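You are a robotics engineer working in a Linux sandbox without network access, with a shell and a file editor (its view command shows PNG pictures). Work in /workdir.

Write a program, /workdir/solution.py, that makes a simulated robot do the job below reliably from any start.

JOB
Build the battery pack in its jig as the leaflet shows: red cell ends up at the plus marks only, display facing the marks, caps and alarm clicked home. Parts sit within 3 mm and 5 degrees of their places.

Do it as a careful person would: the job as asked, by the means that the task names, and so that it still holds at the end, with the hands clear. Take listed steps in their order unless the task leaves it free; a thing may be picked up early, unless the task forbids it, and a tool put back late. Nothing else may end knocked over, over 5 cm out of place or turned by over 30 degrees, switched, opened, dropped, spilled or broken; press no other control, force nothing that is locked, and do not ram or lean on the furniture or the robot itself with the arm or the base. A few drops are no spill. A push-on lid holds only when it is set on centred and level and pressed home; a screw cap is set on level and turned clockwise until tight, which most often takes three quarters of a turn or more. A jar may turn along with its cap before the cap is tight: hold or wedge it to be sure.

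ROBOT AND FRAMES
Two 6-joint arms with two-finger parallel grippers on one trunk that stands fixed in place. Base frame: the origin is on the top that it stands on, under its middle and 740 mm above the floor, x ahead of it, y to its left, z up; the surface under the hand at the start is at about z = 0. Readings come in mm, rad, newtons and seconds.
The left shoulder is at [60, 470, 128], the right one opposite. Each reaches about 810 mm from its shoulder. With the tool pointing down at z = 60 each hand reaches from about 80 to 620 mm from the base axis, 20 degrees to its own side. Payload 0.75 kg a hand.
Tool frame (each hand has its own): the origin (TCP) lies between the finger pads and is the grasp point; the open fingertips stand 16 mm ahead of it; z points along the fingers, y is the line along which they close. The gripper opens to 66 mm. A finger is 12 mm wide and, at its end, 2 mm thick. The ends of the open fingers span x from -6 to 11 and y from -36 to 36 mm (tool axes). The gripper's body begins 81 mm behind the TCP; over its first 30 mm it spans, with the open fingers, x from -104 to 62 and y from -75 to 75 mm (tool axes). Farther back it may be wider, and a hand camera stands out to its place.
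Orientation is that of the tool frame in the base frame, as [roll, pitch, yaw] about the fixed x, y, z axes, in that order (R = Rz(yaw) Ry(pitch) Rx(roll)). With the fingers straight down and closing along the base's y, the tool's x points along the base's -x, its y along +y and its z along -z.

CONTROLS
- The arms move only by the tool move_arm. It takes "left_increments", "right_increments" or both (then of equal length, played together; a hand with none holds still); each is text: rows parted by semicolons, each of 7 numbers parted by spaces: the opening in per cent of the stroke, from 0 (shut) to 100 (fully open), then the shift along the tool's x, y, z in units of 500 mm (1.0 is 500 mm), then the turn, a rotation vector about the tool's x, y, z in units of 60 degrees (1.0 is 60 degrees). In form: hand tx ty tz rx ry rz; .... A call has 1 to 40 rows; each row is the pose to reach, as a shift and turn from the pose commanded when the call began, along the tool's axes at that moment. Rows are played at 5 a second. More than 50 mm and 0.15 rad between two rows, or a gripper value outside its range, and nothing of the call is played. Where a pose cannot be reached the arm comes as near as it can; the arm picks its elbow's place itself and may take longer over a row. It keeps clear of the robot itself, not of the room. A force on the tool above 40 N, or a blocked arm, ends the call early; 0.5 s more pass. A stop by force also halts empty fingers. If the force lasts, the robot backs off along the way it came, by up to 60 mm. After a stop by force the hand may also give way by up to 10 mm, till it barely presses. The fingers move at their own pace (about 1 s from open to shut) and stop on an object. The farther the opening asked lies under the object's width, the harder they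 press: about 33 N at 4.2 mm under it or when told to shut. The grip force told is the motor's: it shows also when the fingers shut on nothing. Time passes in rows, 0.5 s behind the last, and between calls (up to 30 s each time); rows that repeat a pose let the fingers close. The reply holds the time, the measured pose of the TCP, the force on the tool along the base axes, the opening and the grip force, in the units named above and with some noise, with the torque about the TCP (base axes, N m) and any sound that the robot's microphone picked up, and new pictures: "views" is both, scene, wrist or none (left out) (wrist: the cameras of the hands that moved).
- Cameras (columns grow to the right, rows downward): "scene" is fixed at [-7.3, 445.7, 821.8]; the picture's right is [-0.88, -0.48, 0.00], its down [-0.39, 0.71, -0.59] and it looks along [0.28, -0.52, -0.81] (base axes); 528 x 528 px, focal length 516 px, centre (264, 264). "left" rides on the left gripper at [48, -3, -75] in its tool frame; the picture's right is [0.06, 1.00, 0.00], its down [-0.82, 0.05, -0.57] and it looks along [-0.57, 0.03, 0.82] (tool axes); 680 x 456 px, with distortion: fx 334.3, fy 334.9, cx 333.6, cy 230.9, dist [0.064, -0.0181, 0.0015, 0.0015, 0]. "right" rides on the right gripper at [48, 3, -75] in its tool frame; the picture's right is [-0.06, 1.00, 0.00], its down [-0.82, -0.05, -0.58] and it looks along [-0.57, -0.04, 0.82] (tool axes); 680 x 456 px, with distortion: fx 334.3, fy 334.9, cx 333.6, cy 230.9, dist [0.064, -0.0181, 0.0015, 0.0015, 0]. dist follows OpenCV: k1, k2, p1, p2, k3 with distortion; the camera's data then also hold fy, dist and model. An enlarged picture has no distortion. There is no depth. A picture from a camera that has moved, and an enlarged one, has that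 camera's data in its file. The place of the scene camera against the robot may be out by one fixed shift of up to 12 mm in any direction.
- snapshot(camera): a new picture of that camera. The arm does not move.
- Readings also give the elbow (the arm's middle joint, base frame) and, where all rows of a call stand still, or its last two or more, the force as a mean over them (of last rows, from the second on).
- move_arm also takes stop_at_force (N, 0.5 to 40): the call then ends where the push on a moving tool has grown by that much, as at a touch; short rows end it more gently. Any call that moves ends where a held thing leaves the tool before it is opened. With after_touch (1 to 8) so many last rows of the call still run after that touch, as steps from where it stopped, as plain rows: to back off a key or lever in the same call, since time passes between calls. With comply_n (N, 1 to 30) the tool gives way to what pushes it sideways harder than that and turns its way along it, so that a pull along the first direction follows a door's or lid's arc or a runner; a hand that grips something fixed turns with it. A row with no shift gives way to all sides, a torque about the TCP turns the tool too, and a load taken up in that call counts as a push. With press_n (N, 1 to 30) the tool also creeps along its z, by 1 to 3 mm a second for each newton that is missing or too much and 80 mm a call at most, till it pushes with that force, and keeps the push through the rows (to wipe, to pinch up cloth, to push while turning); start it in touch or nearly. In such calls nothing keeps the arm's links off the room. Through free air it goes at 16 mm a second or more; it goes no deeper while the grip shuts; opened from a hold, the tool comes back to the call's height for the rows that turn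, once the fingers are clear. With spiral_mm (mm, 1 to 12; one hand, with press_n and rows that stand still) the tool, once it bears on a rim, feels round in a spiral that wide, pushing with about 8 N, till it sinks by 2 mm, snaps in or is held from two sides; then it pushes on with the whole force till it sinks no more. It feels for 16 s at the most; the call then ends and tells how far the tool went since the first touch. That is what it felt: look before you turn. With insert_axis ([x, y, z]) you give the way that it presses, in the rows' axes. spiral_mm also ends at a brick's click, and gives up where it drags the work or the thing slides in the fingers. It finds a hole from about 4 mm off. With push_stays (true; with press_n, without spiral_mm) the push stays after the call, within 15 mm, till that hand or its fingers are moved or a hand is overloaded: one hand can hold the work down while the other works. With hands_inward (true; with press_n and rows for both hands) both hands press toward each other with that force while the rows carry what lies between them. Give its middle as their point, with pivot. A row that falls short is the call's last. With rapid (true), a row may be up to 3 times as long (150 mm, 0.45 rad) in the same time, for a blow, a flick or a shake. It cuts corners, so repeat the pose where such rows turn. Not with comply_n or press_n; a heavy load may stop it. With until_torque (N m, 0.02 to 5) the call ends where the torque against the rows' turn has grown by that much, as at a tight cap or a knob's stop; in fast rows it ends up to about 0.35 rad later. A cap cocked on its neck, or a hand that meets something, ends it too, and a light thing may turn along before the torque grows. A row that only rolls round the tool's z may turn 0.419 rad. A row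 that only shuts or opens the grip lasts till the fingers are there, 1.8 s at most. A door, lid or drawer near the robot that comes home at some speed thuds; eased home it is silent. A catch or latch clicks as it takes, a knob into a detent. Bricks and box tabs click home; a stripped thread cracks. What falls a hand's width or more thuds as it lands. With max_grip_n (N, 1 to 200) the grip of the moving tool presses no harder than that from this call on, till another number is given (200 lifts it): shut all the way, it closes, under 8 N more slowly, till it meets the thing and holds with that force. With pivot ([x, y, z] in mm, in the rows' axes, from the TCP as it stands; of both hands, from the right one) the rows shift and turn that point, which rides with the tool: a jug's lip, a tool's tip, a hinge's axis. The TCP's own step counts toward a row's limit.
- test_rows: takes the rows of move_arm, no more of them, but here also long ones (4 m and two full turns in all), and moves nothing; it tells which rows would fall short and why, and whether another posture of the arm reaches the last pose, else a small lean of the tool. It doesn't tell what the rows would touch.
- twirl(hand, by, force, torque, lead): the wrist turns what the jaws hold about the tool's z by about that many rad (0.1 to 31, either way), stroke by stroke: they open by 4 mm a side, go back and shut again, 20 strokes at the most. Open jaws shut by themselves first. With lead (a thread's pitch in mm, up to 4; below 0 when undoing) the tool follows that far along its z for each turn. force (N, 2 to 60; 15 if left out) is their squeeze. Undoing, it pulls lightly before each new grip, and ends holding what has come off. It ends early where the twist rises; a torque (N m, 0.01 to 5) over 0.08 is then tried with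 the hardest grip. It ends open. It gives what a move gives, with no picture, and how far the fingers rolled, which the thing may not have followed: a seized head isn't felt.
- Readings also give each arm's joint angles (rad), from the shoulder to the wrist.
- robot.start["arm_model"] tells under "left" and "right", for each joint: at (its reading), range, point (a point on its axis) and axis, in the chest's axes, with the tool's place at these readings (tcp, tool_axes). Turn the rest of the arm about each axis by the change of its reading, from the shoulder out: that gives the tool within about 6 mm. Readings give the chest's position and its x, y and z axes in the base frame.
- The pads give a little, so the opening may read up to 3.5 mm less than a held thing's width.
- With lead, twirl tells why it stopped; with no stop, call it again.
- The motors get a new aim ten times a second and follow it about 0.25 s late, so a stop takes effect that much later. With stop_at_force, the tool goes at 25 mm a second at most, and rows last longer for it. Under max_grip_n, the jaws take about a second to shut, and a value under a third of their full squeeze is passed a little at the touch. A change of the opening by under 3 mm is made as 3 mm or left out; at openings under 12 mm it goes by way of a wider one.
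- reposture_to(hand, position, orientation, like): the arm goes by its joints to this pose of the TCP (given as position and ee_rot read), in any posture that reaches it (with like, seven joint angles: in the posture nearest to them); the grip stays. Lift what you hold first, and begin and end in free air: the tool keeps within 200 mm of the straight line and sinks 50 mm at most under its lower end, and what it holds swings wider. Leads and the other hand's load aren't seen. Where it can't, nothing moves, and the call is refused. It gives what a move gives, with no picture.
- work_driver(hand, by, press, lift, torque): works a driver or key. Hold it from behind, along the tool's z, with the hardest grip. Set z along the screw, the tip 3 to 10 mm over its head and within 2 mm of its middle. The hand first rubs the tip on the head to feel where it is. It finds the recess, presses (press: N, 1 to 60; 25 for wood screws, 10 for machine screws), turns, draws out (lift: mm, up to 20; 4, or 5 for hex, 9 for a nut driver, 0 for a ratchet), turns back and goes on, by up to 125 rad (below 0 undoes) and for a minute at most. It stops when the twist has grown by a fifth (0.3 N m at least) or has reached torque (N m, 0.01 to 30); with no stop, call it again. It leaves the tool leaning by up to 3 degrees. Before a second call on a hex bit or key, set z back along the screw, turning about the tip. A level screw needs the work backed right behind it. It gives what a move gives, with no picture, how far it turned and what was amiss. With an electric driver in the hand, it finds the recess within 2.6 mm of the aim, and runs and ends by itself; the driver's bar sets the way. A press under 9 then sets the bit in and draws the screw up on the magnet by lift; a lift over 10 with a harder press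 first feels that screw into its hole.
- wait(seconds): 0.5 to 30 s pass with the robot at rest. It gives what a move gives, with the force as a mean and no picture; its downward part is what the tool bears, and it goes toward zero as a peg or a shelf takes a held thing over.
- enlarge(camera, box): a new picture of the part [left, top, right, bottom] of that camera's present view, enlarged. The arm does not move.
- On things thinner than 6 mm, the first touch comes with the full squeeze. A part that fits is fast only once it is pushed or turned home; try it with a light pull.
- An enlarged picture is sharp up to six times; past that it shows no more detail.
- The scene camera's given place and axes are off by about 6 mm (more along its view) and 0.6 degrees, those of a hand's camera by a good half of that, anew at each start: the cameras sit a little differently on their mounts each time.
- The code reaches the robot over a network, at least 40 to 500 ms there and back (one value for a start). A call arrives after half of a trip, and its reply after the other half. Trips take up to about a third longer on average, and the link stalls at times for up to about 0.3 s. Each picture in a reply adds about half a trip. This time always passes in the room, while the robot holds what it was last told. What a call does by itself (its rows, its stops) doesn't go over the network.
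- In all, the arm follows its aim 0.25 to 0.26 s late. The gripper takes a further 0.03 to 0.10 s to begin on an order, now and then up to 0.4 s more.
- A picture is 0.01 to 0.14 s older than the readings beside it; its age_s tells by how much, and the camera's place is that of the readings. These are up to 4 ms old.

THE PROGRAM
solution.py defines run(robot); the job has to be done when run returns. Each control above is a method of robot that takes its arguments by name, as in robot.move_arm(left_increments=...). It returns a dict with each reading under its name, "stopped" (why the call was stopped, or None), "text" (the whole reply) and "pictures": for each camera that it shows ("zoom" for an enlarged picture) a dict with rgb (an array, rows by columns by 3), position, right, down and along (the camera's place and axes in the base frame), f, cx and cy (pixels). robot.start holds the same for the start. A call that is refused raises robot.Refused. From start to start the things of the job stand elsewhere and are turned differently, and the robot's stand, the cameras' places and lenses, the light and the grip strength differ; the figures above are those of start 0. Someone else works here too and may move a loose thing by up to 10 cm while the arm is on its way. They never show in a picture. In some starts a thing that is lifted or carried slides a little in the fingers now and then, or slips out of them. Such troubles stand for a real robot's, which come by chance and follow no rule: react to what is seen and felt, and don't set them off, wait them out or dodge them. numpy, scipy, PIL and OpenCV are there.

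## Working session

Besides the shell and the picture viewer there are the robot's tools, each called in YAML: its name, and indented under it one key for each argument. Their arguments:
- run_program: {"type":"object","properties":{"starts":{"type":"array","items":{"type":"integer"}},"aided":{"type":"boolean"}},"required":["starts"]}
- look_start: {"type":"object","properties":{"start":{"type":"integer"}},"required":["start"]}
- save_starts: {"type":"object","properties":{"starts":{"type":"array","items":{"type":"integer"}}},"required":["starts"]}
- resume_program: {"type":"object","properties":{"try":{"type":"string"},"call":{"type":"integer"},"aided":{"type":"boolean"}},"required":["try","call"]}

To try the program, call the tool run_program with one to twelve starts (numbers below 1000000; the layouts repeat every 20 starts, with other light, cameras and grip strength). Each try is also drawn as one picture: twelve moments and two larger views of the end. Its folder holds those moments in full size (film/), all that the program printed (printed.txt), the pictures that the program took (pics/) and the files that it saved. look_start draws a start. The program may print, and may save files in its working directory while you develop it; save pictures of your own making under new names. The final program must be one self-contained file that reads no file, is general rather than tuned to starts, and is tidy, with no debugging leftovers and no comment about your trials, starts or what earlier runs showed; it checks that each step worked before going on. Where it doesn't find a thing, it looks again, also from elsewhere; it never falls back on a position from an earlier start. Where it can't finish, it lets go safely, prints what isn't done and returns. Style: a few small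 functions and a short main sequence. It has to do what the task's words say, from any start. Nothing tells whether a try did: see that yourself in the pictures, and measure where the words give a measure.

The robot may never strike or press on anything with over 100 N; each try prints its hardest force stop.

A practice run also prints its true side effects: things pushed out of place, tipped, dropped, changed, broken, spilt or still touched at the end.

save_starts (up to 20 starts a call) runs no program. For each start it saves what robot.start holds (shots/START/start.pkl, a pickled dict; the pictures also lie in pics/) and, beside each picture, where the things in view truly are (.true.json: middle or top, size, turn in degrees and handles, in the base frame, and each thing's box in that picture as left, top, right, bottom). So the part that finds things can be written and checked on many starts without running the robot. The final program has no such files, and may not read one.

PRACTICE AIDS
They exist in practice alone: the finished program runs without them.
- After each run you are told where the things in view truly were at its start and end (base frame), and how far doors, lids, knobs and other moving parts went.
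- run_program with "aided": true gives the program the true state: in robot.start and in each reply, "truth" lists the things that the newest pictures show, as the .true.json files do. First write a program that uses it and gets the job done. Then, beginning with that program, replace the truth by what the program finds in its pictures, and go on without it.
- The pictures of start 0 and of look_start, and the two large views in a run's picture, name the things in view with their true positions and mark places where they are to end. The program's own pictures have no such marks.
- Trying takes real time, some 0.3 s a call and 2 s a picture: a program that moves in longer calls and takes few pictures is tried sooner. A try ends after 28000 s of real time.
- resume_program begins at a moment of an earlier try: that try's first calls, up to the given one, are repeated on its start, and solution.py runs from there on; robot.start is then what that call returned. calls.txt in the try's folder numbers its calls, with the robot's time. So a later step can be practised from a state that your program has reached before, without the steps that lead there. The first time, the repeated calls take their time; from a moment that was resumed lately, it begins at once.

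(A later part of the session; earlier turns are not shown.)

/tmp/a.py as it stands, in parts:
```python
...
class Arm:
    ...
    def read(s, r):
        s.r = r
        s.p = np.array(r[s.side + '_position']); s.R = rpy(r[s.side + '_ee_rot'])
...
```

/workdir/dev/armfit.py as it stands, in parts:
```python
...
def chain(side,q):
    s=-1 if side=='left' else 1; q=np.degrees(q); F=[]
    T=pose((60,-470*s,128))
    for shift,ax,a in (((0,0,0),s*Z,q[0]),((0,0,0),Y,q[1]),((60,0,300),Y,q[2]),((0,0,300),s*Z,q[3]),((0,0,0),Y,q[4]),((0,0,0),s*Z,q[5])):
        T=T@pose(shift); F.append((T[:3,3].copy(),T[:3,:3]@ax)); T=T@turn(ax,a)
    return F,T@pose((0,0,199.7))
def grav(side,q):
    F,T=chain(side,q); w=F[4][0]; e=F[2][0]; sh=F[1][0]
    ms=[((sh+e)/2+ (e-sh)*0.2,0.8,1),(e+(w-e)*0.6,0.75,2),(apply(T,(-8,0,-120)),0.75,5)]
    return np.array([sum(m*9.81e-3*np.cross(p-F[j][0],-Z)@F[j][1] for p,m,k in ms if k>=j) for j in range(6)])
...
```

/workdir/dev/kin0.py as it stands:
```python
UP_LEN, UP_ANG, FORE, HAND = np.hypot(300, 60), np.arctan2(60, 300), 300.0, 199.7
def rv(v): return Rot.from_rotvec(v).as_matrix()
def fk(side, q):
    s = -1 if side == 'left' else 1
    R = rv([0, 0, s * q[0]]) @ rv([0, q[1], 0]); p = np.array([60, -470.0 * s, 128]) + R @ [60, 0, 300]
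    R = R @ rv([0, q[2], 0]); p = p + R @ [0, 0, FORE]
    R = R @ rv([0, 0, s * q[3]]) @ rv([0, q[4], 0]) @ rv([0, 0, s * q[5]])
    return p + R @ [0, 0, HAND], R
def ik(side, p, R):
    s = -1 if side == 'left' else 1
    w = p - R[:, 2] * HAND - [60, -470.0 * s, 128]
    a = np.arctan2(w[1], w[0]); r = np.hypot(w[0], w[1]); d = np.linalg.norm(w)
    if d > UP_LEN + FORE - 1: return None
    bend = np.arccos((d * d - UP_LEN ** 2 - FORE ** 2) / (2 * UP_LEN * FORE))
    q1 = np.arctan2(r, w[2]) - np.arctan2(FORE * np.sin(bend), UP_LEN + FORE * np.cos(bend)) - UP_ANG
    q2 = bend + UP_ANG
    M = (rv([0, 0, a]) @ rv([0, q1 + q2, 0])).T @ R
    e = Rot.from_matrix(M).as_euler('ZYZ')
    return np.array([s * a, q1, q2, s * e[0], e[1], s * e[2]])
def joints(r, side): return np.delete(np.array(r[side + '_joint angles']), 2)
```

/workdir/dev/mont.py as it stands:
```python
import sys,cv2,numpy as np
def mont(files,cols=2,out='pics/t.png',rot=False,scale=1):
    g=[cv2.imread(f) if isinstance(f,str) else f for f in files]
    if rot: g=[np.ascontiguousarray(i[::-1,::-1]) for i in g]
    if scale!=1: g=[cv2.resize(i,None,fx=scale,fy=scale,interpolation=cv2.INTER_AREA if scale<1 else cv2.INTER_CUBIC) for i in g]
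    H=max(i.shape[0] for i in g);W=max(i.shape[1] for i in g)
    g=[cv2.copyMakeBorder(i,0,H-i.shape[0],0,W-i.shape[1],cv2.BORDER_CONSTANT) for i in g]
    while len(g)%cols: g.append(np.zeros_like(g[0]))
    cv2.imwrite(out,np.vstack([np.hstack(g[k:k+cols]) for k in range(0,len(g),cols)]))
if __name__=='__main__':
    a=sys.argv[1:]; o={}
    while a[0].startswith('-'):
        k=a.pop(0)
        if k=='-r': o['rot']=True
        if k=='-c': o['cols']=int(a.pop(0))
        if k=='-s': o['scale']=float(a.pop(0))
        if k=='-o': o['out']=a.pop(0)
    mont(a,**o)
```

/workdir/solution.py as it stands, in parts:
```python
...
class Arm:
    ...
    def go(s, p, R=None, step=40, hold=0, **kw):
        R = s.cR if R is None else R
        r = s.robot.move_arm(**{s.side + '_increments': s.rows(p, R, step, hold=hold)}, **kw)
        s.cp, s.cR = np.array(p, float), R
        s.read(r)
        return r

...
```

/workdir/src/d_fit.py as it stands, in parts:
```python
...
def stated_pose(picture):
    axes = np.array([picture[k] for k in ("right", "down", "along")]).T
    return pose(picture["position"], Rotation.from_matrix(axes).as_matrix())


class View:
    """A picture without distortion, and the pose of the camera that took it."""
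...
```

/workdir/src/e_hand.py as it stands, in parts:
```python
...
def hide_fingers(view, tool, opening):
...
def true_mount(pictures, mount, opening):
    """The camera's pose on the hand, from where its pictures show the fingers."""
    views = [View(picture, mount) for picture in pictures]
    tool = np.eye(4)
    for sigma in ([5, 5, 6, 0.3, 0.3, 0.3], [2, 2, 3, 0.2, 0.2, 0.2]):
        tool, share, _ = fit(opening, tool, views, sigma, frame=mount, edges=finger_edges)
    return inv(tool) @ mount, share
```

```bash
cd /workdir; python dev/armfit.py 2>&1 | head -30; cat > /tmp/g.py <<'E'
import sys; sys.path.insert(0,'/workdir/dev')
exec(open('/workdir/dev/armfit.py').read().split("if __name__")[0]); Rot=Rotation
exec(open('/workdir/dev/kin0.py').read())
log=pickle.load(open('runs/004_start0/log.pkl','rb'))
print(log[0].keys(), log[1].keys(), log[1]['r']['text'])
for sd in ('left','right'):
  L,T,G=[],[],[]
  for l in log:
    if l['tag']=='scene' or l['side']!=sd: continue
    r=l['r']; p=np.array(r[sd+'_position']); R=Rot.from_euler('xyz',r[sd+'_ee_rot']).as_matrix()
    q=ik(sd,p,R); qc=ik(sd,np.array(l['cp']),l['cR'])
    if qc is None: continue
    F,Tt=chain(sd,q); J=np.array([np.r_[np.cross(a,p-o)/1000,a] for o,a in F])
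    L.append((q-qc)*1000); T.append(J@np.r_[r[sd+'_wrist_force'],r[sd+'_moment']]); G.append(grav(sd,q))
  L,T,G=map(np.array,(L,T,G))
  for j in range(6):
    A=np.c_[T[:,j],G[:,j],np.ones(len(L))]; x=np.linalg.lstsq(A,L[:,j],rcond=None)[0]
    print(sd,j,'mrad per Nm, per gravNm, const',x,'res',(A@x-L[:,j]).std().round(2),'lag',np.percentile(L[:,j],[0,10,50,90,100]),'tau',np.percentile(T[:,j],[0,10,90,100]))
E
python /tmp/g.py
```

```text
right share 0.56 raw rms [4.24 5.06 9.35 1.87 1.03 2.31]
  j loo rms [2.37 2.68 1.14 0.43 0.59 0.37] 
  jm loo rms [1.43 1.29 1.07 0.16 0.37 0.11] 
  jmb loo rms [1.41 0.71 0.53 0.15 0.33 0.11] 
  jmg loo rms [1.47 1.18 0.61 0.23 0.32 0.11] [ -0.09   0.96  -2.66  -1.63   1.29  -1.39   0.99  -0.06 -11.17  -0.18  -0.62  -1.11  -0.06   0.65  -1.33  -0.51]
  jmgs loo rms [1.48 1.17 0.6  0.24 0.32 0.1 ] [ -0.09   0.96  -2.68  -1.62   1.3   -1.38   0.96  -0.06 -11.15  -0.18  -0.63  -1.12  -0.06   0.66  -0.45  -0.11  -0.12  -0.04   0.2 ]
  jmgk loo rms [1.49 1.1  0.58 0.22 0.34 0.12] [ -0.07   1.28  -1.77  -1.64   1.34  -1.35   0.86  -0.07 -10.98  -0.18  -0.64  -1.16  -0.12   0.38  -0.98   0.2   -0.1    0.84   0.73   0.08   0.81  -0.03]
  jmgsb loo rms [1.41 0.76 0.5  0.17 0.33 0.1 ] 
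  jmgsbk loo rms [1.42 0.77 0.51 0.17 0.33 0.09] 
left share 0.59 raw rms [4.26 2.27 1.83 0.6  1.14 1.74]
  j loo rms [2.42 2.01 1.14 0.31 0.3  0.13] 
  jm loo rms [0.71 0.89 0.71 0.16 0.21 0.09] 
  jmb loo rms [0.72 0.74 0.59 0.15 0.17 0.08] 
  jmg loo rms [0.71 0.83 0.68 0.17 0.16 0.08] [-0.67  0.8  -0.37  0.76  1.02  0.57 -3.9   0.46 -1.47 -0.11 -0.44 -0.69 -0.03 -0.05 -0.73  0.31]
  jmgs loo rms [0.71 0.82 0.69 0.17 0.17 0.08] [-0.67  0.81 -0.39  0.76  1.01  0.56 -3.82  0.46 -1.49 -0.11 -0.42 -0.7  -0.03 -0.04 -0.34 -0.22 -0.07  0.07 -0.07]
  jmgk loo rms [0.69 0.83 0.7  0.16 0.18 0.08] [-0.62  0.56  0.5   0.78  0.98  0.57 -3.76  0.54 -2.11 -0.12 -0.47 -0.71  0.02 -0.28 -0.18 -0.18 -0.24 -0.26  0.05  0.16 -0.16  0.01]
  jmgsb loo rms [0.74 0.74 0.62 0.15 0.16 0.08] 
  jmgsbk loo rms [0.7  0.75 0.65 0.15 0.17 0.07] 
[277. -40. 150.] [-0.07  0.05  0.13 -0.04  0.02 -0.07]
[281. -40. 150.] [-0.1  -0.05 -0.05 -0.01  0.04 -0.02]
[277. -40. 150.] [-0.09 -0.02  0.06 -0.02  0.07 -0.04]
[273. -40. 150.] [ 0.17  0.21 -0.06 -0.01 -0.03 -0.  ]
[269. -40. 150.] [ 0.18  0.02  0.14  0.02  0.08 -0.04]
[273. -40. 150.] [-0.05  0.16  0.23  0.02  0.01  0.03]
[275. -38. 150.] [-0.04 -0.11  0.1   0.   -0.03 -0.02]
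[275. -34. 150.] [-0.03 -0.18 -0.23  0.02 -0.05 -0.03]
[275. -38. 150.] [ 0.06  0.16  0.03 -0.01 -0.01 -0.01]
[275. -42. 150.] [-0.05  0.2   0.11  0.01  0.04  0.02]
[275. -46. 150.] [ 0.06 -0.02  0.02 -0.    0.01  0.05]
[275. -42. 150.] [-0.03 -0.07  0.02  0.    0.03  0.02]
dict_keys(['side', 'tag', 'cp', 'cR', 'r', 'zoom']) dict_keys(['side', 'tag', 'cp', 'cR', 'r', 'zoom']) t: 8.2
left_position: [251.1, 379.9, 299.7]
left_ee_rot: [-3.136, 0.003, 2.794]
left_wrist_force: [4.9, -3.2, 2.7]
left_mean force: [5.37, -2.62, 2.99]
left_moment: [0.01, -0.18, 0.0]
left_gripper_width: 66.1
left_grasp_force: 0.1
left_joint angles: [0.438, -0.461, 0.0, 1.773, 0.003, 1.824, 0.091]
left_elbow: [-12.0, 504.0, 422.9]
right_position: [276.5, -69.0, 201.8]
right_ee_rot: [3.123, -0.337, -0.501]
right_wrist_force: [-5.2, -13.1, -4.1]
right_mean force: [-4.71, -11.97, -3.63]
right_moment: [-0.19, 0.19, -0.1]
right_gripper_width: 66.1
right_grasp_force: 0.1
right_joint angles: [1.218, 0.374, 0.0, 1.182, -0.332, 1.655, -1.436]
right_elbow: [117.0, -315.1, 386.1]
right joints allow a turn about the tool's z of: [4.363, -1.571]
chest position: [-0.1, 0.0, 127.9]
chest axes: [[1.0, 0.0, 0.0], [0.0, 1.0, 0.0], [0.0, 0.0, 1.0]]
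left 0 mrad per Nm, per gravNm, const [0.52 0.   1.84] res 2.82 lag [-4.61 -3.06  2.27  5.13  5.52] tau [-2.93 -1.18  0.65  1.42]
left 1 mrad per Nm, per gravNm, const [-7.57  2.41 -2.37] res 11.02 lag [-9.54 -4.98  7.89 26.42 33.55] tau [-1.47 -0.11  1.42  2.19]
left 2 mrad per Nm, per gravNm, const [   1.18   56.92 -203.86] res 8.8 lag [-38.95 -17.17  -0.85   8.31  10.83] tau [-5.12 -3.89  3.96  4.06]
left 3 mrad per Nm, per gravNm, const [-0.27 -4.98 -4.3 ] res 3.1 lag [-11.65  -8.22  -3.8   -0.59   0.92] tau [-0.54 -0.29  0.21  0.47]
left 4 mrad per Nm, per gravNm, const [  0.01 -33.34   3.85] res 6.23 lag [-6.43 -4.41  1.69 12.1  22.06] tau [-4.75 -3.44  3.29  3.87]
left 5 mrad per Nm, per gravNm, const [  6.76 -22.26   2.16] res 4.14 lag [-4.35 -2.99  1.53  7.87 10.11] tau [-0.05 -0.03  0.03  0.03]
right 0 mrad per Nm, per gravNm, const [0.39 0.   1.13] res 2.61 lag [-2.84 -1.97  0.87  4.4   7.56] tau [-1.04 -0.54  0.7   1.13]
right 1 mrad per Nm, per gravNm, const [-1.23 -5.79 39.89] res 8.21 lag [-12.13  -9.61  -2.08  14.54  17.26] tau [-1.98 -1.39  1.33  2.03]
right 2 mrad per Nm, per gravNm, const [  1.9   16.93 -56.06] res 3.24 lag [-7.86 -4.32  0.77 12.33 13.83] tau [-4.5  -3.91  3.66  4.24]
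right 3 mrad per Nm, per gravNm, const [ 0.86  3.3  -2.96] res 2.72 lag [-11.54  -6.33  -1.98  -0.5    7.39] tau [-0.35 -0.17  0.28  0.56]
right 4 mrad per Nm, per gravNm, const [ -0.97 -20.08  -1.93] res 2.7 lag [-9.4  -7.19 -2.21  2.32  4.38] tau [-3.26 -2.98  2.38  3.41]
right 5 mrad per Nm, per gravNm, const [  45.27 -186.98    1.21] res 3.06 lag [-5.13 -2.25  1.54  6.15 12.15] tau [-0.09 -0.02  0.04  0.07]
```

```bash
cd /workdir; cat > src/a_geom.py <<'E'
import cv2
import numpy as np
from numpy.linalg import inv, norm
from scipy.ndimage import gaussian_filter1d, maximum_filter1d
from scipy.spatial.transform import Rotation

X, Y, Z = np.eye(3)
RNG = np.random.default_rng(0)


class Trouble(Exception):
    """A step that did not work out."""


# ---------------------------------------------------------------- poses
# 4 x 4 matrices in mm, angles in degrees. These functions also take stacks of them.

def pose(shift=(0, 0, 0), rot=np.eye(3)):
    out = np.zeros(np.broadcast_shapes(np.shape(shift)[:-1], rot.shape[:-2]) + (4, 4))
    out[..., :3, :3], out[..., :3, 3], out[..., 3, 3] = rot, shift, 1
    return out


def turn(axis, degrees):
    v = np.radians(degrees)[..., None] * axis
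    return pose(rot=Rotation.from_rotvec(v.reshape(-1, 3)).as_matrix().reshape(v.shape + (3,)))


def apply(t, points):
    return np.asarray(points, float) @ t[..., :3, :3].swapaxes(-1, -2) + (t[:3, 3] if t.ndim == 2 else t[..., None, :3, 3])


def step(v):
    """The pose of six numbers: a shift and a rotation vector."""
    return pose(v[..., :3]) @ turn(v[..., 3:], 1.0)


def unstep(t):
    spin = Rotation.from_matrix(t[..., :3, :3].reshape(-1, 3, 3)).as_rotvec(degrees=True)
    return np.concatenate([t[..., :3, 3], spin.reshape(t.shape[:-2] + (3,))], -1)


def unit(v):
    return v / np.maximum(norm(v, axis=-1, keepdims=True), 1e-9)


def angle(a, b):
    return np.degrees(np.arccos(np.clip((unit(a) * unit(b)).sum(-1), -1, 1)))
E
cat > src/f_arm.py <<'E'


# ---------------------------------------------------------------- the arms

SHOULDER = dict(left=(60, 470, 128), right=(60, -470, 128))
LINKS = ((0 * Z, Z), (0 * Z, Y), (60 * X + 300 * Z, Y), (300 * Z, Z), (0 * Z, Y), (0 * Z, Z))
WRIST = 199.7
FRICTION = np.array([0.2, 0.7, 0.5, 0.25, 0.25, 0.25])    # how far each joint trails its aim
# How far a reading may be from the truth: joint zeros, sag under weight, the arm's foot and the tool.
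ERRORS = np.r_[[2.5] * 6, 0.3, 0.5, 1.5, 1.5, 12, 12, 3, 0.3, 0.3, 1.5, 3, 3, 3, 0.7, 0.7, 0.7]
UNMODELLED = np.diag(np.square([1.0, 1.0, 1.0, 0.25, 0.25, 0.2]))


def chain(q):
    """The tool's pose from the shoulder, and each joint's place and axis."""
    at, places, axes = np.eye(4), [], []
    for k, (shift, axis) in enumerate(LINKS):
        at = at @ pose(shift) @ turn(axis, q[..., k])
        places.append(at[..., :3, 3])
        axes.append(at[..., :3, :3] @ axis)
    return at @ pose(WRIST * Z), np.stack(places, -2), np.stack(axes, -2)


def unchain(tool):
    """The joint angles for a tool pose from the shoulder; a stretched arm where it is too far."""
    wrist = tool[..., :3, 3] - WRIST * tool[..., :3, 2]
    upper, kink, fore = norm(LINKS[2][0]), np.radians(angle(LINKS[2][0], Z)), norm(LINKS[3][0])
    bend = np.arccos(np.clip(((wrist ** 2).sum(-1) - upper ** 2 - fore ** 2) / (2 * upper * fore), -1, 1))
    lean = np.radians(angle(wrist, Z)) - np.arctan2(fore * np.sin(bend), upper + fore * np.cos(bend)) - kink
    waist, lean, bend = np.degrees([np.arctan2(wrist[..., 1], wrist[..., 0]), lean, bend + kink])
    m = turn(Y, -lean - bend) @ turn(Z, -waist) @ tool
    hand = np.degrees([np.arctan2(m[..., 1, 2], m[..., 0, 2]), np.arccos(np.clip(m[..., 2, 2], -1, 1)),
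                       np.arctan2(m[..., 2, 1], -m[..., 2, 0])])
    return np.stack([waist, lean, bend, *hand], -1)


def levers(q, point=None):
    """Torque at each joint per newton, along the base axes, at a point in the hand."""
    tool, places, axes = chain(q)
    return np.cross(axes, (tool @ pose(point))[..., None, :3, 3] - places) / 1000


def strain(q):
    """How awkward a posture is: near a joint's stop, stretched, or with a straight wrist."""
    low, high = np.array([-170, -95, 45, -110, 35, -160]), np.array([170, 62, 165, 110, 117, 160])
    room = np.array([4, 7, 22, 50, 23, 8, 13, 13])[[0, 1, 2, 3, 4, 6]]
    return ((np.maximum(np.maximum(low - q, (q - high) * (1, 1, 2, 1, 3, 1)), 0) / room) ** 4).sum(-1) * 10


class Arm:
    """One arm: what it reads, where it truly is, and how to get it somewhere."""

    def __init__(self, robot, side):
        self.robot, self.side, self.foot = robot, side, pose(SHOULDER[side])
        self.errors, self.spread, self.sightings = 0 * ERRORS, np.diag(ERRORS ** 2), []
        self.note(robot.start)
        self.aim, self.opening, self.sag, self.way = self.read, 100.0, np.zeros(6), np.zeros(6)
        self.stated_mount = inv(self.read) @ stated_pose(robot.start["pictures"][side])
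        self.mount = true_mount([robot.start["pictures"][side]], self.stated_mount, self.width)[0]

    def note(self, reply):
        self.read = pose(reply[self.side + "_position"],
                         Rotation.from_euler("xyz", reply[self.side + "_ee_rot"]).as_matrix())
        self.q, self.width = unchain(inv(self.foot) @ self.read), reply[self.side + "_gripper_width"]
        self.reply = reply
        return reply

    def model(self, q, errors=None):
        """The true pose of the tool at these joint readings."""
        e = self.errors if errors is None else errors
        weight = -7.4 * levers(q, -120 * Z)[..., 2] * (0, 1, 1, 1, 1, 0)
        flex = np.concatenate([e[..., :1], e[..., 6:10], e[..., :1]], -1)
        return self.foot @ step(e[..., 10:16]) @ chain(q + e[..., :6] + flex * weight)[0] @ step(e[..., 16:])

    @property
    def tool(self):
        return self.model(self.q)

    def joints(self, tool, rounds=4):
        """The joint readings at which the tool truly has this pose."""
        e = self.errors
        plain = inv(self.foot @ step(e[10:16])) @ tool @ inv(step(e[16:]))
        q = wanted = unchain(plain)
        for _ in range(rounds):
            weight = -7.4 * levers(q, -120 * Z)[..., 2]
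            q = wanted - e[:6] - np.r_[0, e[6:10], 0] * weight
        return q
E
```

```text
(no output)
```

```bash
cd /workdir; cat > src/f_arm.py <<'E'


# ---------------------------------------------------------------- the arms

SHOULDER = dict(left=(60, 470, 128), right=(60, -470, 128))
LINKS = ((0 * Z, Z), (0 * Z, Y), (60 * X + 300 * Z, Y), (300 * Z, Z), (0 * Z, Y), (0 * Z, Z))
WRIST = 199.7
FRICTION = np.array([0.2, 0.7, 0.5, 0.25, 0.25, 0.25])  # how far each joint trails its aim
# How far the readings may be from the truth: joint zeros, flex per N m, the arm's foot, the tool.
ERRORS = np.ravel([[2.5] * 6, [0.01, 0.4, 0.6, 1.5, 1.5, 0.01], [12, 12, 3, 0.3, 0.3, 1.5], [3, 3, 3, 0.7, 0.7, 0.7]])
UNMODELLED = np.diag(np.square([1.0, 1.0, 1.0, 0.25, 0.25, 0.2]))


def chain(q):
    """The tool's pose from the shoulder, and each joint's place and axis."""
    at, places, axes = np.eye(4), [], []
    for k, (shift, axis) in enumerate(LINKS):
        at = at @ pose(shift) @ turn(axis, q[..., k])
        places.append(at[..., :3, 3])
        axes.append(at[..., :3, :3] @ axis)
    return at @ pose(WRIST * Z), np.stack(places, -2), np.stack(axes, -2)


def unchain(tool):
    """The joint angles for a tool pose from the shoulder; a stretched arm where it is too far."""
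    wrist = tool[..., :3, 3] - WRIST * tool[..., :3, 2]
    upper, kink, fore = norm(LINKS[2][0]), np.radians(angle(LINKS[2][0], Z)), norm(LINKS[3][0])
    bend = np.arccos(np.clip(((wrist ** 2).sum(-1) - upper ** 2 - fore ** 2) / (2 * upper * fore), -1, 1))
    lean = np.radians(angle(wrist, Z)) - np.arctan2(fore * np.sin(bend), upper + fore * np.cos(bend)) - kink
    waist, lean, bend = np.degrees([np.arctan2(wrist[..., 1], wrist[..., 0]), lean, bend + kink])
    m = turn(Y, -lean - bend) @ turn(Z, -waist) @ tool
    hand = np.degrees([np.arctan2(m[..., 1, 2], m[..., 0, 2]), np.arccos(np.clip(m[..., 2, 2], -1, 1)),
                       np.arctan2(m[..., 2, 1], -m[..., 2, 0])])
    return np.stack([waist, lean, bend, *hand], -1)


def levers(q, point):
    """Torque at each joint per newton of upward force at a point of the hand."""
    tool, places, axes = chain(q)
    return np.cross(axes, (tool @ pose(point))[..., None, :3, 3] - places)[..., 2] / 1000


def weight(q):
    return -7.4 * levers(q, -120 * Z)


class Arm:
    """One arm: what it reads, where it truly is, and how to get it somewhere."""

    def __init__(self, robot, side):
        self.robot, self.side, self.foot = robot, side, pose(SHOULDER[side])
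        self.errors, self.spread, self.sightings = 0 * ERRORS, np.diag(ERRORS ** 2), []
        self.note(robot.start)
        self.aim, self.opening, self.sag = self.q, 100.0, np.zeros(6)
        self.stated_mount = inv(self.read) @ stated_pose(robot.start["pictures"][side])
        self.mount = true_mount([robot.start["pictures"][side]], self.stated_mount, self.width)[0]

    def note(self, reply):
        turned = Rotation.from_euler("xyz", reply[self.side + "_ee_rot"]).as_matrix()
        self.read, self.width = pose(reply[self.side + "_position"], turned), reply[self.side + "_gripper_width"]
        self.q, self.reply = unchain(inv(self.foot) @ self.read), reply

    def model(self, q, errors=None):
        """The true pose of the tool at these joint readings."""
        zero, flex, foot, tool = np.split(self.errors if errors is None else errors, 4, axis=-1)
        return self.foot @ step(foot) @ chain(q + zero + flex * weight(q))[0] @ step(tool)

    @property
    def tool(self):
        return self.model(self.q)

    def joints(self, tool):
        """The joint readings at which the tool truly has this pose."""
        zero, flex, foot, offset = np.split(self.errors, 4)
        q = plain = unchain(inv(self.foot @ step(foot)) @ tool @ inv(step(offset))) - zero
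        for _ in range(2):
            q = plain - flex * weight(q)
        return q

    def misses(self, q, cameras):
        """How far these camera poses are from the model's, and how that changes with the model's errors."""
        nudged = self.errors + 0.01 * np.eye(len(ERRORS) + 1, len(ERRORS), -1)
        miss = unstep(inv(cameras) @ self.model(q, nudged[:, None]) @ self.mount)
        return miss[0], np.moveaxis(miss[1:] - miss[0], 0, -1) / 0.01

    def learn(self, camera, info):
        """Refits the model with one more sighting of where the camera truly is."""
        self.sightings.append((self.q, camera, info @ inv(np.eye(6) + UNMODELLED @ info)))
        q, cameras, trust = map(np.array, zip(*self.sightings))
        for robust in (0, 0, 1, 1):
            miss, slope = self.misses(q, cameras)
            held = trust / (1 + robust * np.einsum("ni,nij,nj->n", miss, trust, miss) / 20)[:, None, None]
            pull = slope.swapaxes(1, 2) @ held
            self.spread = inv((pull @ slope).sum(0) + np.diag(ERRORS ** -2.0))
            self.errors = self.errors - self.spread @ ((pull @ miss[..., None]).sum(0)[:, 0] + self.errors / ERRORS ** 2)

    def doubt(self):
        """The covariance of the camera's pose, in its own axes."""
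        slope = self.misses(self.q[None], self.tool @ self.mount)[1][0]
        return slope @ self.spread @ slope.T + UNMODELLED

    def play(self, aims, pace=45.0, **options):
        """Sends joint aims as rows of at most pace mm. False if the robot stopped early."""
        rows = []
        for a, b in zip([self.aim, *aims], aims):
            shift, spin = norm(unstep(inv(chain(a)[0]) @ chain(b)[0]).reshape(2, 3), axis=1)
            n = int(max(shift / pace, spin / 6.0, np.abs(b - a).max() / 6.0)) + 1
            rows += list(np.linspace(a, b, n + 1)[1:])
        for first in range(0, len(rows), 18):
            part = np.array(rows[first:first + 18])
            moves = unstep(inv(chain(self.aim)[0]) @ chain(part)[0]) / np.repeat([500, 60], 3)
            text = "; ".join(" ".join(f"{v:.5f}" for v in (self.opening, *move)) for move in moves)
            self.note(self.robot.move_arm(**{self.side + "_increments": text}, **options))
            self.aim = part[-1]
            if self.reply["stopped"]:
                self.aim = self.q - self.sag
                return False
        return True

    def follow(self, path, pace=45.0, free=True, **options):
        """Moves through these joint readings, aiming ahead by what friction and sag take off."""
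        way = np.clip(np.diff([self.q, *path], axis=0) / 0.05, -1, 1)
        aims = np.r_[[self.q], path] - self.sag + np.r_[way[:1], way] * FRICTION
        done = self.play(aims, pace, **options)
        if done and free:
            self.sag = self.sag + np.abs(way[-1]) * (self.q - path[-1])
        return done

    def line(self, tool, pace=10.0, **options):
        """Moves the tool straight to a pose."""
        here = self.tool
        move = unstep(inv(here) @ tool)
        parts = np.linspace(0, 1, int(norm(move) / (0.8 * pace)) + 2)[1:, None]
        return self.follow(self.joints(here @ step(parts * move)), pace, **options)

    def settle(self, tool, onward):
        """Comes to a pose exactly, with every joint's friction taken up for a shift onward."""
        q = self.joints(tool)
        way = np.where(self.joints(pose(onward) @ tool) >= q, 1, -1)
        for _ in range(5):
            aim = q - self.sag + way * FRICTION
            back = aim - way * (2 * FRICTION + 0.15)
            self.play([back, back, aim, aim])
            self.sag = self.sag + self.q - q
            miss = unstep(inv(tool) @ self.tool)
            DEBUG('settle', miss, self.q - q)
            if norm(miss[:3]) < 0.3 and norm(miss[3:]) < 0.2:
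                break

    def grip(self, width, **options):
        self.opening = float(np.clip(width / 0.66, 0, 100))
        self.play([self.aim] * 3, **options)

    def view(self, picture):
        tool = self.tool
        view = View(picture, tool @ self.mount @ inv(self.read @ self.stated_mount) @ stated_pose(picture))
        hide_fingers(view, tool, self.width)
        return view

    def look(self):
        self.note(self.robot.snapshot(camera=self.side))
        return self.view(self.reply["pictures"][self.side])

    def zoom(self, points):
        """An enlarged view that holds these points, as far as the camera has them in sight."""
        plain = self.robot.start["pictures"][self.side]
        size = np.array(plain["rgb"].shape[1::-1])
        local = apply(inv(self.tool @ self.mount), points)
        pixels = np.clip((plain["cx"], plain["cy"]) + plain["f"] * local[:, :2] / np.maximum(local[:, 2:], 1), 0, size)
        half = size * np.clip((np.ptp(pixels, axis=0) / size).max() * 0.55, 1 / 10, 0.49)
        middle = np.clip((pixels.min(0) + pixels.max(0)) / 2, half, size - half)
        box = [int(v) for v in (*(middle - half), *(middle + half))]
        self.note(self.robot.enlarge(camera=self.side, box=box))
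        return self.view(self.reply["pictures"]["zoom"])
E
cat > dev/build.py <<'E'
"""python dev/build.py [extra.py ...] -> solution.py (src + extras). Files named z_* are left out when extras are given."""
import sys, glob
extra = sys.argv[1:]
files = sorted(glob.glob('/workdir/src/*.py'))
open('/workdir/solution.py', 'w').write(''.join(open(f).read() for f in files + extra))
E
cat > dev/x1.py <<'E'


import pickle
np.set_printoptions(precision=2, suppress=True, linewidth=170)
def DEBUG(*a): print(*a)
DOWN = turn(Y, 180)
def run(robot):
    L, R = Arm(robot, 'left'), Arm(robot, 'right')
    T = {t['name']: t for t in robot.start['truth']} if isinstance(robot.start['truth'], list) else None
    at = pose((*T['cell case']['centre'][:2], 0))
    def to(A, tool): A.follow(np.linspace(A.q, A.joints(tool), 6)[1:])
    def sight(A):
        v = A.look()
        new, share, info = fit(BOARD, at, [v], A.doubt() * 1.5, frame=v.pose)
        new, share, info = fit(BOARD, new, [v], np.array([3, 3, 3, 1, 1, 1.]), frame=v.pose)
        cam = at @ inv(new) @ v.pose
        print(A.side, 'share %.2f' % share, unstep(inv(v.pose) @ cam), np.sqrt(np.diag(A.doubt())))
        if share > 0.35: A.learn(cam, info)
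    def aimed(A, P, Rm, dist):
        ray = np.array([-np.sin(np.radians(17)), 0, np.cos(np.radians(17))])
        return pose(P) @ Rm @ pose(-A.mount[:3, 3] - ray * dist)
    to(L, pose((250, 380, 300)) @ turn(Z, -20) @ DOWN)
    for P, yaw, tilt in (((300, -70, 0), 0, 0), ((280, -70, 0), 70, -15), ((280, -70, 0), 150, 0), ((300, -70, 0), 30, -30)):
        to(R, aimed(R, P, turn(Z, yaw) @ turn(Y, tilt) @ DOWN, 320)); sight(R)
    print(R.errors.reshape(4, 6))
    for P, yaw, tilt in (((282, -25, 125), 90, 0), ((282, 58, 125), 0, 0), ((282, -57, 125), 0, 40)):
        tool = pose(P) @ turn(Z, yaw) @ turn(Y, tilt) @ DOWN
        to(R, tool); print('arrive', unstep(inv(tool) @ R.tool), R.sag); R.settle(tool, -10 * Z); sight(R)
        R.settle(tool, -10 * Z)
        for d in (4, 8):
            g = pose(-d * Z) @ tool; R.line(g, 3); print('down', R.tool[:3, 3] - g[:3, 3])
        R.line(tool); print('up', R.tool[:3, 3] - tool[:3, 3])
    # touch the mat with shut fingers
    tool = pose((345, -60, 9.2 + 16 + 8)) @ turn(Z, 90) @ DOWN
    R.grip(0); to(R, pose(110 * Z) @ tool); R.line(tool); sight(R); R.settle(tool, -10 * Z); q0 = R.q; a0 = R.aim
    path = R.joints(pose(-np.arange(1, 41)[:, None] * Z) @ tool)
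    for d in (2, 4, 6, 8, 10, 12, 16, 20, 26, 32):
        ok = R.play([a0 + path[d - 1] - q0] * 3)
        print(d, ok, R.tool[:3, 3] - (345, -60, 25.2), 'lag', R.q - path[d - 1], 'F', R.reply.get('right_mean force'), R.reply['stopped'])
        if not ok: break
    print(levers(R.q, 16 * Z))
    R.line(pose(130 * Z) @ tool, free=False); print(R.tool[:3, 3])
    v = R.zoom(np.array([[282, -25, 40], [300, 0, 40.]])); print(list(R.reply.keys()))
    # what is commanded after a row that falls short
    to(R, pose((330, 60, 150)) @ DOWN); p0 = R.read[:3, 3].copy()
    for rows in ('0 0 0.08 0 0 0 0; 0 0 0.16 0 0 0 0; 0 0 0.24 0 0 0 0', '0 0 -0.08 0 0 0 0; 0 0 -0.16 0 0 0 0; 0 0 -0.24 0 0 0 0'):
        R.note(robot.move_arm(right_increments=rows)); print(R.read[:3, 3] - p0, R.reply['stopped'], R.reply['text'][:200].split('left_position')[0], R.reply['text'][-300:])
    R.aim = R.q; to(R, pose((160, -60, 200)) @ DOWN)
    print(robot.test_rows(right_increments='0 0.1 0.06 0 0 0 0; 0 0.2 0.12 0 0 0 0; 0 0.3 0.12 0 0 0 0; 0 0.4 0.12 0 0 0 0')['text'])
E
python dev/build.py dev/x1.py; python - <<'E'
exec(open('/workdir/dev/lib.py').read())
class Rb: start=pickle.load(open('/workdir/shots/0/start.pkl','rb'))
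A=Arm(Rb,'right'); print(A.q, np.degrees(Rb.start['right_joint angles'])); A.errors=RNG.normal(size=24)*ERRORS
print(A.joints(A.tool)-A.q); print(np.sqrt(np.diag(A.doubt())))
E
```

```text
[ 53.73  26.44  51.36   0.02 103.04  53.52] [ 53.69  26.59   0.    51.11   0.   103.19  53.51]
[ 0.  0. -0.  0. -0.  0.]
[18.52 24.71 29.04  3.38  4.29  3.93]
```

run_program:
  starts: [0]
  aided: true

```text
start 0: the program crashed; ended at 5 s after 3 calls; force stops 0; side effects: none; picture: runs/006_start0/film.png
truly, at the start (base frame, mm): battery cell middle [265.0, 207.0, 44.0], turned -90.0 degrees; battery cell middle [265.0, 117.0, 44.0], turned -65.0 degrees; battery cell middle [397.0, 176.0, 44.0], turned 27.0 degrees; battery cell middle [265.0, 162.0, 44.0], turned -15.0 degrees; battery cell middle [379.0, 113.0, 44.0], turned 44.0 degrees; battery cell middle [325.0, 207.0, 44.0], turned 35.0 degrees; cell spacer middle [165.0, 83.0, 8.0], turned 80.0 degrees; contact board middle [423.0, -137.0, 27.0], turned -90.0 degrees; lock cap middle [201.0, -141.0, 16.0], turned 89.0 degrees; lock cap middle [210.0, -204.0, 16.0], turned 16.0 degrees; socket cap middle [258.0, -297.0, 16.0], turned 159.0 degrees; voltage alarm middle [285.0, -215.0, 25.0], turned -90.0 degrees; cell case middle [282.0, -25.0, 52.0], turned -90.0 degrees; green project board middle [327.0, -25.0, 12.0], turned -90.0 degrees; battery pack leaflet middle [599.0, 0.0, 133.0], turned -98.0 degrees; blue club t-shirt middle [342.0, 426.0, 39.0], its own corners (two of the hem, then the upper outer ends) [[347.0, 507.0, 6.0], [365.0, 431.0, 5.0], [244.0, 410.0, 5.0], [415.0, 487.0, 7.0]], the middle of its top edge [289.0, 334.0, 6.0], 17% lying open
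truly, at the end (base frame, mm): battery cell middle [265.0, 207.0, 44.0], turned -90.0 degrees; battery cell middle [265.0, 117.0, 44.0], turned -65.0 degrees; battery cell middle [397.0, 176.0, 44.0], turned 27.0 degrees; battery cell middle [265.0, 162.0, 44.0], turned -15.0 degrees; battery cell middle [379.0, 113.0, 44.0], turned 44.0 degrees; battery cell middle [325.0, 207.0, 44.0], turned 35.0 degrees; cell spacer middle [165.0, 83.0, 8.0], turned 80.0 degrees; contact board middle [423.0, -137.0, 27.0], turned -90.0 degrees; lock cap middle [201.0, -141.0, 16.0], turned 89.0 degrees; lock cap middle [210.0, -204.0, 16.0], turned 16.0 degrees; socket cap middle [258.0, -297.0, 16.0], turned 159.0 degrees; voltage alarm middle [285.0, -215.0, 25.0], turned -90.0 degrees; cell case middle [282.0, -25.0, 52.0], turned -90.0 degrees; green project board middle [327.0, -25.0, 12.0], turned -90.0 degrees; blue club t-shirt middle [342.0, 426.0, 39.0], its own corners (two of the hem, then the upper outer ends) [[347.0, 507.0, 6.0], [365.0, 431.0, 5.0], [244.0, 410.0, 5.0], [415.0, 487.0, 7.0]], the middle of its top edge [289.0, 334.0, 6.0], 17% lying open; shirt tub middle [332.0, 435.0, 43.0], turned 180.0 degrees
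Traceback (most recent call last):
  File "solution.py", line 647, in run
    to(R, aimed(R, P, turn(Z, yaw) @ turn(Y, tilt) @ DOWN, 320)); sight(R)
                                                                  ~~~~~^^^
  File "solution.py", line 636, in sight
    v = A.look()
  File "solution.py", line 610, in look
    self.note(self.robot.snapshot(camera=self.side))
    ~~~~~~~~~^^^^^^^^^^^^^^^^^^^^^^^^^^^^^^^^^^^^^^^
  File "solution.py", line 508, in note
    turned = Rotation.from_euler("xyz", reply[self.side + "_ee_rot"]).as_matrix()
                                        ~~~~~^^^^^^^^^^^^^^^^^^^^^^^
KeyError: 'right_ee_rot'
```

```bash
cd /workdir; python - <<'E'
s=open('src/f_arm.py').read()
s=s.replace('''        self.note(self.robot.snapshot(camera=self.side))
''','''        self.play([self.aim], views="wrist")
''')
s=s.replace('''        self.note(self.robot.enlarge(camera=self.side, box=box))
        return self.view(self.reply["pictures"]["zoom"])''','''        return self.view(self.robot.enlarge(camera=self.side, box=box)["pictures"]["zoom"])''')
open('src/f_arm.py','w').write(s)
E
python dev/build.py dev/x1.py
```

```text
(no output)
```

run_program:
  starts: [0]
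  aided: true

```text
start 0: the program ran to its end; ended at 227 s after 102 calls; force stops 11, the hardest at 67 N; side effects: none; picture: runs/007_start0/film.png
truly, at the start (base frame, mm): battery cell middle [265.0, 207.0, 44.0], turned -90.0 degrees; battery cell middle [265.0, 117.0, 44.0], turned -65.0 degrees; battery cell middle [397.0, 176.0, 44.0], turned 27.0 degrees; battery cell middle [265.0, 162.0, 44.0], turned -15.0 degrees; battery cell middle [379.0, 113.0, 44.0], turned 44.0 degrees; battery cell middle [325.0, 207.0, 44.0], turned 35.0 degrees; cell spacer middle [165.0, 83.0, 8.0], turned 80.0 degrees; contact board middle [423.0, -137.0, 27.0], turned -90.0 degrees; lock cap middle [201.0, -141.0, 16.0], turned 89.0 degrees; lock cap middle [210.0, -204.0, 16.0], turned 16.0 degrees; socket cap middle [258.0, -297.0, 16.0], turned 159.0 degrees; voltage alarm middle [285.0, -215.0, 25.0], turned -90.0 degrees; cell case middle [282.0, -25.0, 52.0], turned -90.0 degrees; green project board middle [327.0, -25.0, 12.0], turned -90.0 degrees; battery pack leaflet middle [599.0, 0.0, 133.0], turned -98.0 degrees; blue club t-shirt middle [342.0, 426.0, 39.0], its own corners (two of the hem, then the upper outer ends) [[347.0, 507.0, 6.0], [365.0, 431.0, 5.0], [244.0, 410.0, 5.0], [415.0, 487.0, 7.0]], the middle of its top edge [289.0, 334.0, 6.0], 17% lying open
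truly, at the end (base frame, mm): battery cell middle [278.0, 193.0, 44.0], turned -85.0 degrees; battery cell middle [285.0, 103.0, 44.0], turned -60.0 degrees; battery cell middle [411.0, 173.0, 44.0], turned 32.0 degrees; battery cell middle [282.0, 148.0, 44.0], turned -10.0 degrees; battery cell middle [399.0, 109.0, 44.0], turned 49.0 degrees; battery cell middle [338.0, 198.0, 44.0], turned 39.0 degrees; cell spacer middle [165.0, 83.0, 8.0], turned 80.0 degrees; contact board middle [461.0, -138.0, 27.0], turned -86.0 degrees; lock cap middle [281.0, -169.0, 17.0], turned 85.0 degrees; lock cap middle [255.0, -219.0, 16.0], turned 19.0 degrees; socket cap middle [309.0, -309.0, 16.0], turned 163.0 degrees; voltage alarm middle [332.0, -225.0, 25.0], turned -85.0 degrees; cell case middle [314.0, -36.0, 52.0], turned -85.0 degrees; green project board middle [359.0, -33.0, 12.0], turned -85.0 degrees; blue club t-shirt middle [342.0, 426.0, 39.0], its own corners (two of the hem, then the upper outer ends) [[347.0, 507.0, 6.0], [365.0, 431.0, 5.0], [244.0, 410.0, 5.0], [415.0, 487.0, 7.0]], the middle of its top edge [289.0, 334.0, 6.0], 17% lying open; shirt tub middle [332.0, 435.0, 43.0], turned 180.0 degrees
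 3.46] [-2.    3.2  -2.03 -1.21  0.34  0.98]
settle [-23.03  -4.34 -17.8    0.06  -1.54   2.55] [-2.26  3.68 -7.17 -1.61  3.29  1.94]
settle [  4.03  -1.17 -15.58   0.05  -1.82  -1.35] [-0.23 -0.35 -2.94 -1.06  1.91 -0.28]
down [-16.24   5.18  16.97]
down [-19.12   5.56  10.81]
up [-16.64   3.    -0.92]
right share 0.57 [ 1.69 -2.87 -1.07 -0.76  0.2   0.24] [1.32 1.19 1.19 0.31 0.3  0.26]
settle [-54.53 183.05 -69.04 -18.69 -20.3  -12.98] [ 11.89 -14.19  14.05  29.    -6.28 -13.52]
settle [-67.65 168.73  14.78 -14.43 -19.72 -17.48] [ 12.34  -4.96  15.44  28.23 -17.29 -21.86]
settle [-66.9  165.59  17.48 -11.09 -17.32 -15.23] [ 13.69  -5.11  15.21  22.75 -18.37 -15.  ]
settle [-67.02 159.69  18.19  -5.02 -14.98 -12.33] [ 15.85  -5.74  15.38  13.95 -20.54  -4.8 ]
settle [-65.61 159.05  18.74   3.52 -13.83  -8.98] [ 19.56  -7.25  17.86   1.46 -24.74   9.75]
2 False [-158.38   41.09  -11.48] lag [ 23.17  -9.92  22.52 -13.12 -23.92  23.46] F None stopped in row 5 (right hand): the force on the tool passed its limit at 42 N (the readings are from after the stop); the commanded pose is now the measured one
[ 0.   -0.48 -0.3  -0.03 -0.04  0.  ]
[191.5  -47.73  12.09]
['stopped', 'text', 't', 'left_position', 'left_ee_rot', 'left_wrist_force', 'left_moment', 'left_gripper_width', 'left_grasp_force', 'left_joint angles', 'left_elbow', 'right_position', 'right_ee_rot', 'right_wrist_force', 'right_moment', 'right_gripper_width', 'right_grasp_force', 'right_joint angles', 'right_elbow', "right joints allow a turn about the tool's z of", 'chest position', 'chest axes', 'stops so far', 'stopped in row 14 (right hand)', 'truth', 'pictures']
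[-0.3  2.6  0.8] stopped in row 3 (right hand): the force on the tool passed its limit at 53 N (the readings are from after the stop); the commanded pose is now the measured one t: 214.2
 5]
chest position: [-0.1, 0.0, 127.9]
chest axes: [[1.0, 0.0, 0.0], [0.0, 1.0, 0.0], [0.0, 0.0, 1.0]]
stops so far: 11, the hardest at 67 N
stopped in row 3 (right hand): the force on the tool passed its limit at 53 N (the readings are from after the stop); the commanded pose is now the measured one
[ 64.5 -10.9  90.5] None t: 215.6
 _joint angles: [1.304, 0.298, 0.0, 1.901, -0.972, 1.407, 0.449]
right_elbow: [98.1, -330.0, 396.9]
right joints allow a turn about the tool's z of: [2.618, -3.491]
chest position: [-0.1, 0.0, 127.9]
chest axes: [[1.0, 0.0, 0.0], [0.0, 1.0, 0.0], [0.0, 0.0, 1.0]]
stops so far: 11, the hardest at 67 N
every row is in reach
```

```bash
cd /workdir; head -40 runs/007_start0/printed.txt | cut -c1-200; head -30 runs/007_start0/calls.txt | cut -c1-260
```

```text
right share 0.56 [-4.73  0.37  4.72 -1.36 -0.01 -3.31] [17.52 24.19 26.4   3.03  4.35  4.12]
right share 0.55 [-2.29 -1.8   1.65 -0.1   0.45  0.6 ] [4.36 4.95 3.74 0.99 0.73 0.74]
right share 0.58 [ 1.47  1.95 -0.22  0.48  0.05  0.16] [3.49 3.38 2.52 0.62 0.6  0.5 ]
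right share 0.68 [ 2.97 -0.08  0.3  -0.28 -0.4  -0.22] [2.66 1.89 2.26 0.48 0.53 0.5 ]
[[ 0.55  0.39  0.22 -1.53  1.34 -1.84]
 [ 0.   -0.16  0.05 -0.16 -0.35  0.  ]
 [ 8.9  -0.51 -1.4   0.03 -0.03  0.2 ]
 [ 1.58  0.12  0.65 -0.12 -0.54 -0.14]]
arrive [ 1.01 -0.69  3.17 -0.55  0.38  0.07] [-0.11  0.    0.31 -0.3  -0.02 -0.04]
settle [-1.59  1.75  2.16  0.11  0.28 -0.04] [ 0.35  0.38 -0.21 -0.21  0.05  0.33]
settle [ 0.6  -0.62  2.21  0.04  0.06 -0.05] [-0.07  0.02  0.39 -0.06 -0.38 -0.11]
settle [ 0.1  -0.3   0.23 -0.19 -0.01 -0.04] [-0.11  0.07 -0.08  0.17  0.08 -0.17]
settle [-0.5   0.27 -3.84  0.12 -0.23 -0.03] [ 0.06 -0.22 -0.38 -0.01  0.34  0.03]
settle [ 0.39 -0.61  0.63  0.05 -0.06  0.18] [-0.07 -0.06  0.23 -0.02 -0.24  0.11]
right share 0.57 [-0.39 -1.06  1.06  0.03  0.1   0.03] [1.77 1.44 1.41 0.35 0.31 0.25]
settle [-0.3  -0.23  0.82 -0.01  0.12  0.2 ] [ 0.01  0.2  -0.17 -0.04  0.09  0.21]
settle [ 0.61  0.16  4.53 -0.15  0.13 -0.34] [-0.04  0.12  0.67  0.08 -0.62 -0.39]
settle [-0.7   0.37 -2.17 -0.01  0.12  0.32] [ 0.09  0.15 -0.66 -0.04  0.63  0.41]
settle [ 0.61  0.17  2.14 -0.14  0.12 -0.1 ] [-0.04  0.05  0.33  0.07 -0.21 -0.15]
settle [-0.21 -0.04 -0.61  0.1  -0.27 -0.15] [-0.   -0.2   0.21  0.02 -0.3  -0.16]
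down [0.12 0.21 4.11]
down [-0.36 -0.72 -1.79]
up [0.62 1.21 1.55]
arrive [ 2.17 -0.43  6.86  0.75  0.71 -0.35] [ 0.11  0.45  1.48  0.05 -0.25  0.05]
settle [ -2.44  -0.16 -15.55  -1.65  -1.21   0.  ] [-0.06 -3.52  3.91 -0.51 -2.38 -0.23]
settle [ 1.43  0.03  9.85  0.83  0.18 -0.11] [ 0.19 -1.67  5.31 -0.16 -2.81  0.01]
settle [ 0.23 -1.38  2.86  0.15  0.05 -0.17] [-0.03 -3.58  7.69 -0.03 -3.96 -0.25]
settle [ 1.57 -6.17  0.23  0.16  0.03 -0.08] [-0.08 -7.36 14.54 -0.05 -7.02 -0.24]
settle [  7.11 -19.29   9.18   0.48  -0.14  -0.33] [  0.03 -14.35  29.42  -0.35 -14.71  -0.46]
right share 0.56 [ 0.58 -1.72  0.07 -0.28 -0.1  -0.04] [1.62 1.72 1.66 0.34 0.33 0.26]
settle [ 29.33 -76.5   30.32   0.19  -0.45  -1.35] [ -0.02 -30.61  62.18  -0.53 -31.62  -1.63]
settle [ 110.56 -282.07  104.03   -0.35   -1.53   -1.54] [ -0.1  -61.72 124.39  -1.58 -63.72  -1.23]
settle [ 123.12 -311.13  106.81   -7.28   -5.05   -2.94] [  0.42 -71.16 136.17  -2.59 -73.84  -1.3 ]
settle [ 124.85 -312.81  103.23  -12.65   -7.48   -4.03] [  0.67 -75.49 140.33  -2.94 -79.57  -1.82]
settle [ 155.09 -144.8   -92.66   -6.04   -1.31   -2.83] [ 13.17 -58.07  78.53  -0.15 -26.91  10.04]
down [-161.77  -45.99  178.2 ]
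down [-120.34  -70.12   81.96]
up [-54.67   6.25  19.51]
arrive [199.94 -55.21  90.29  -7.9    2.41   8.5 ] [  54.11 -418.83  695.32   20.95 -322.04   38.72]
settle [ 71.22   2.47 118.03 -11.94  17.98  -3.68] [  6.04  -9.3   36.76  22.03 -20.37 -15.49]
1 3.0 s move_arm
2 4.9 s move_arm
3 5.9 s move_arm
4 10.3 s move_arm
5 11.2 s move_arm
6 15.6 s move_arm
7 16.6 s move_arm
8 21.1 s move_arm
9 24.5 s move_arm
10 25.5 s move_arm
11 30.2 s move_arm
12 31.6 s move_arm
13 33.1 s move_arm
14 34.7 s move_arm
15 36.3 s move_arm
16 37.8 s move_arm
17 39.4 s move_arm
18 40.4 s move_arm
19 42.2 s move_arm
20 43.8 s move_arm
21 45.4 s move_arm
22 47.0 s move_arm
23 48.5 s move_arm
24 49.9 s move_arm
25 51.7 s move_arm
26 53.3 s move_arm
27 57.6 s move_arm
28 59.0 s move_arm
29 60.6 s move_arm
30 62.3 s move_arm
```

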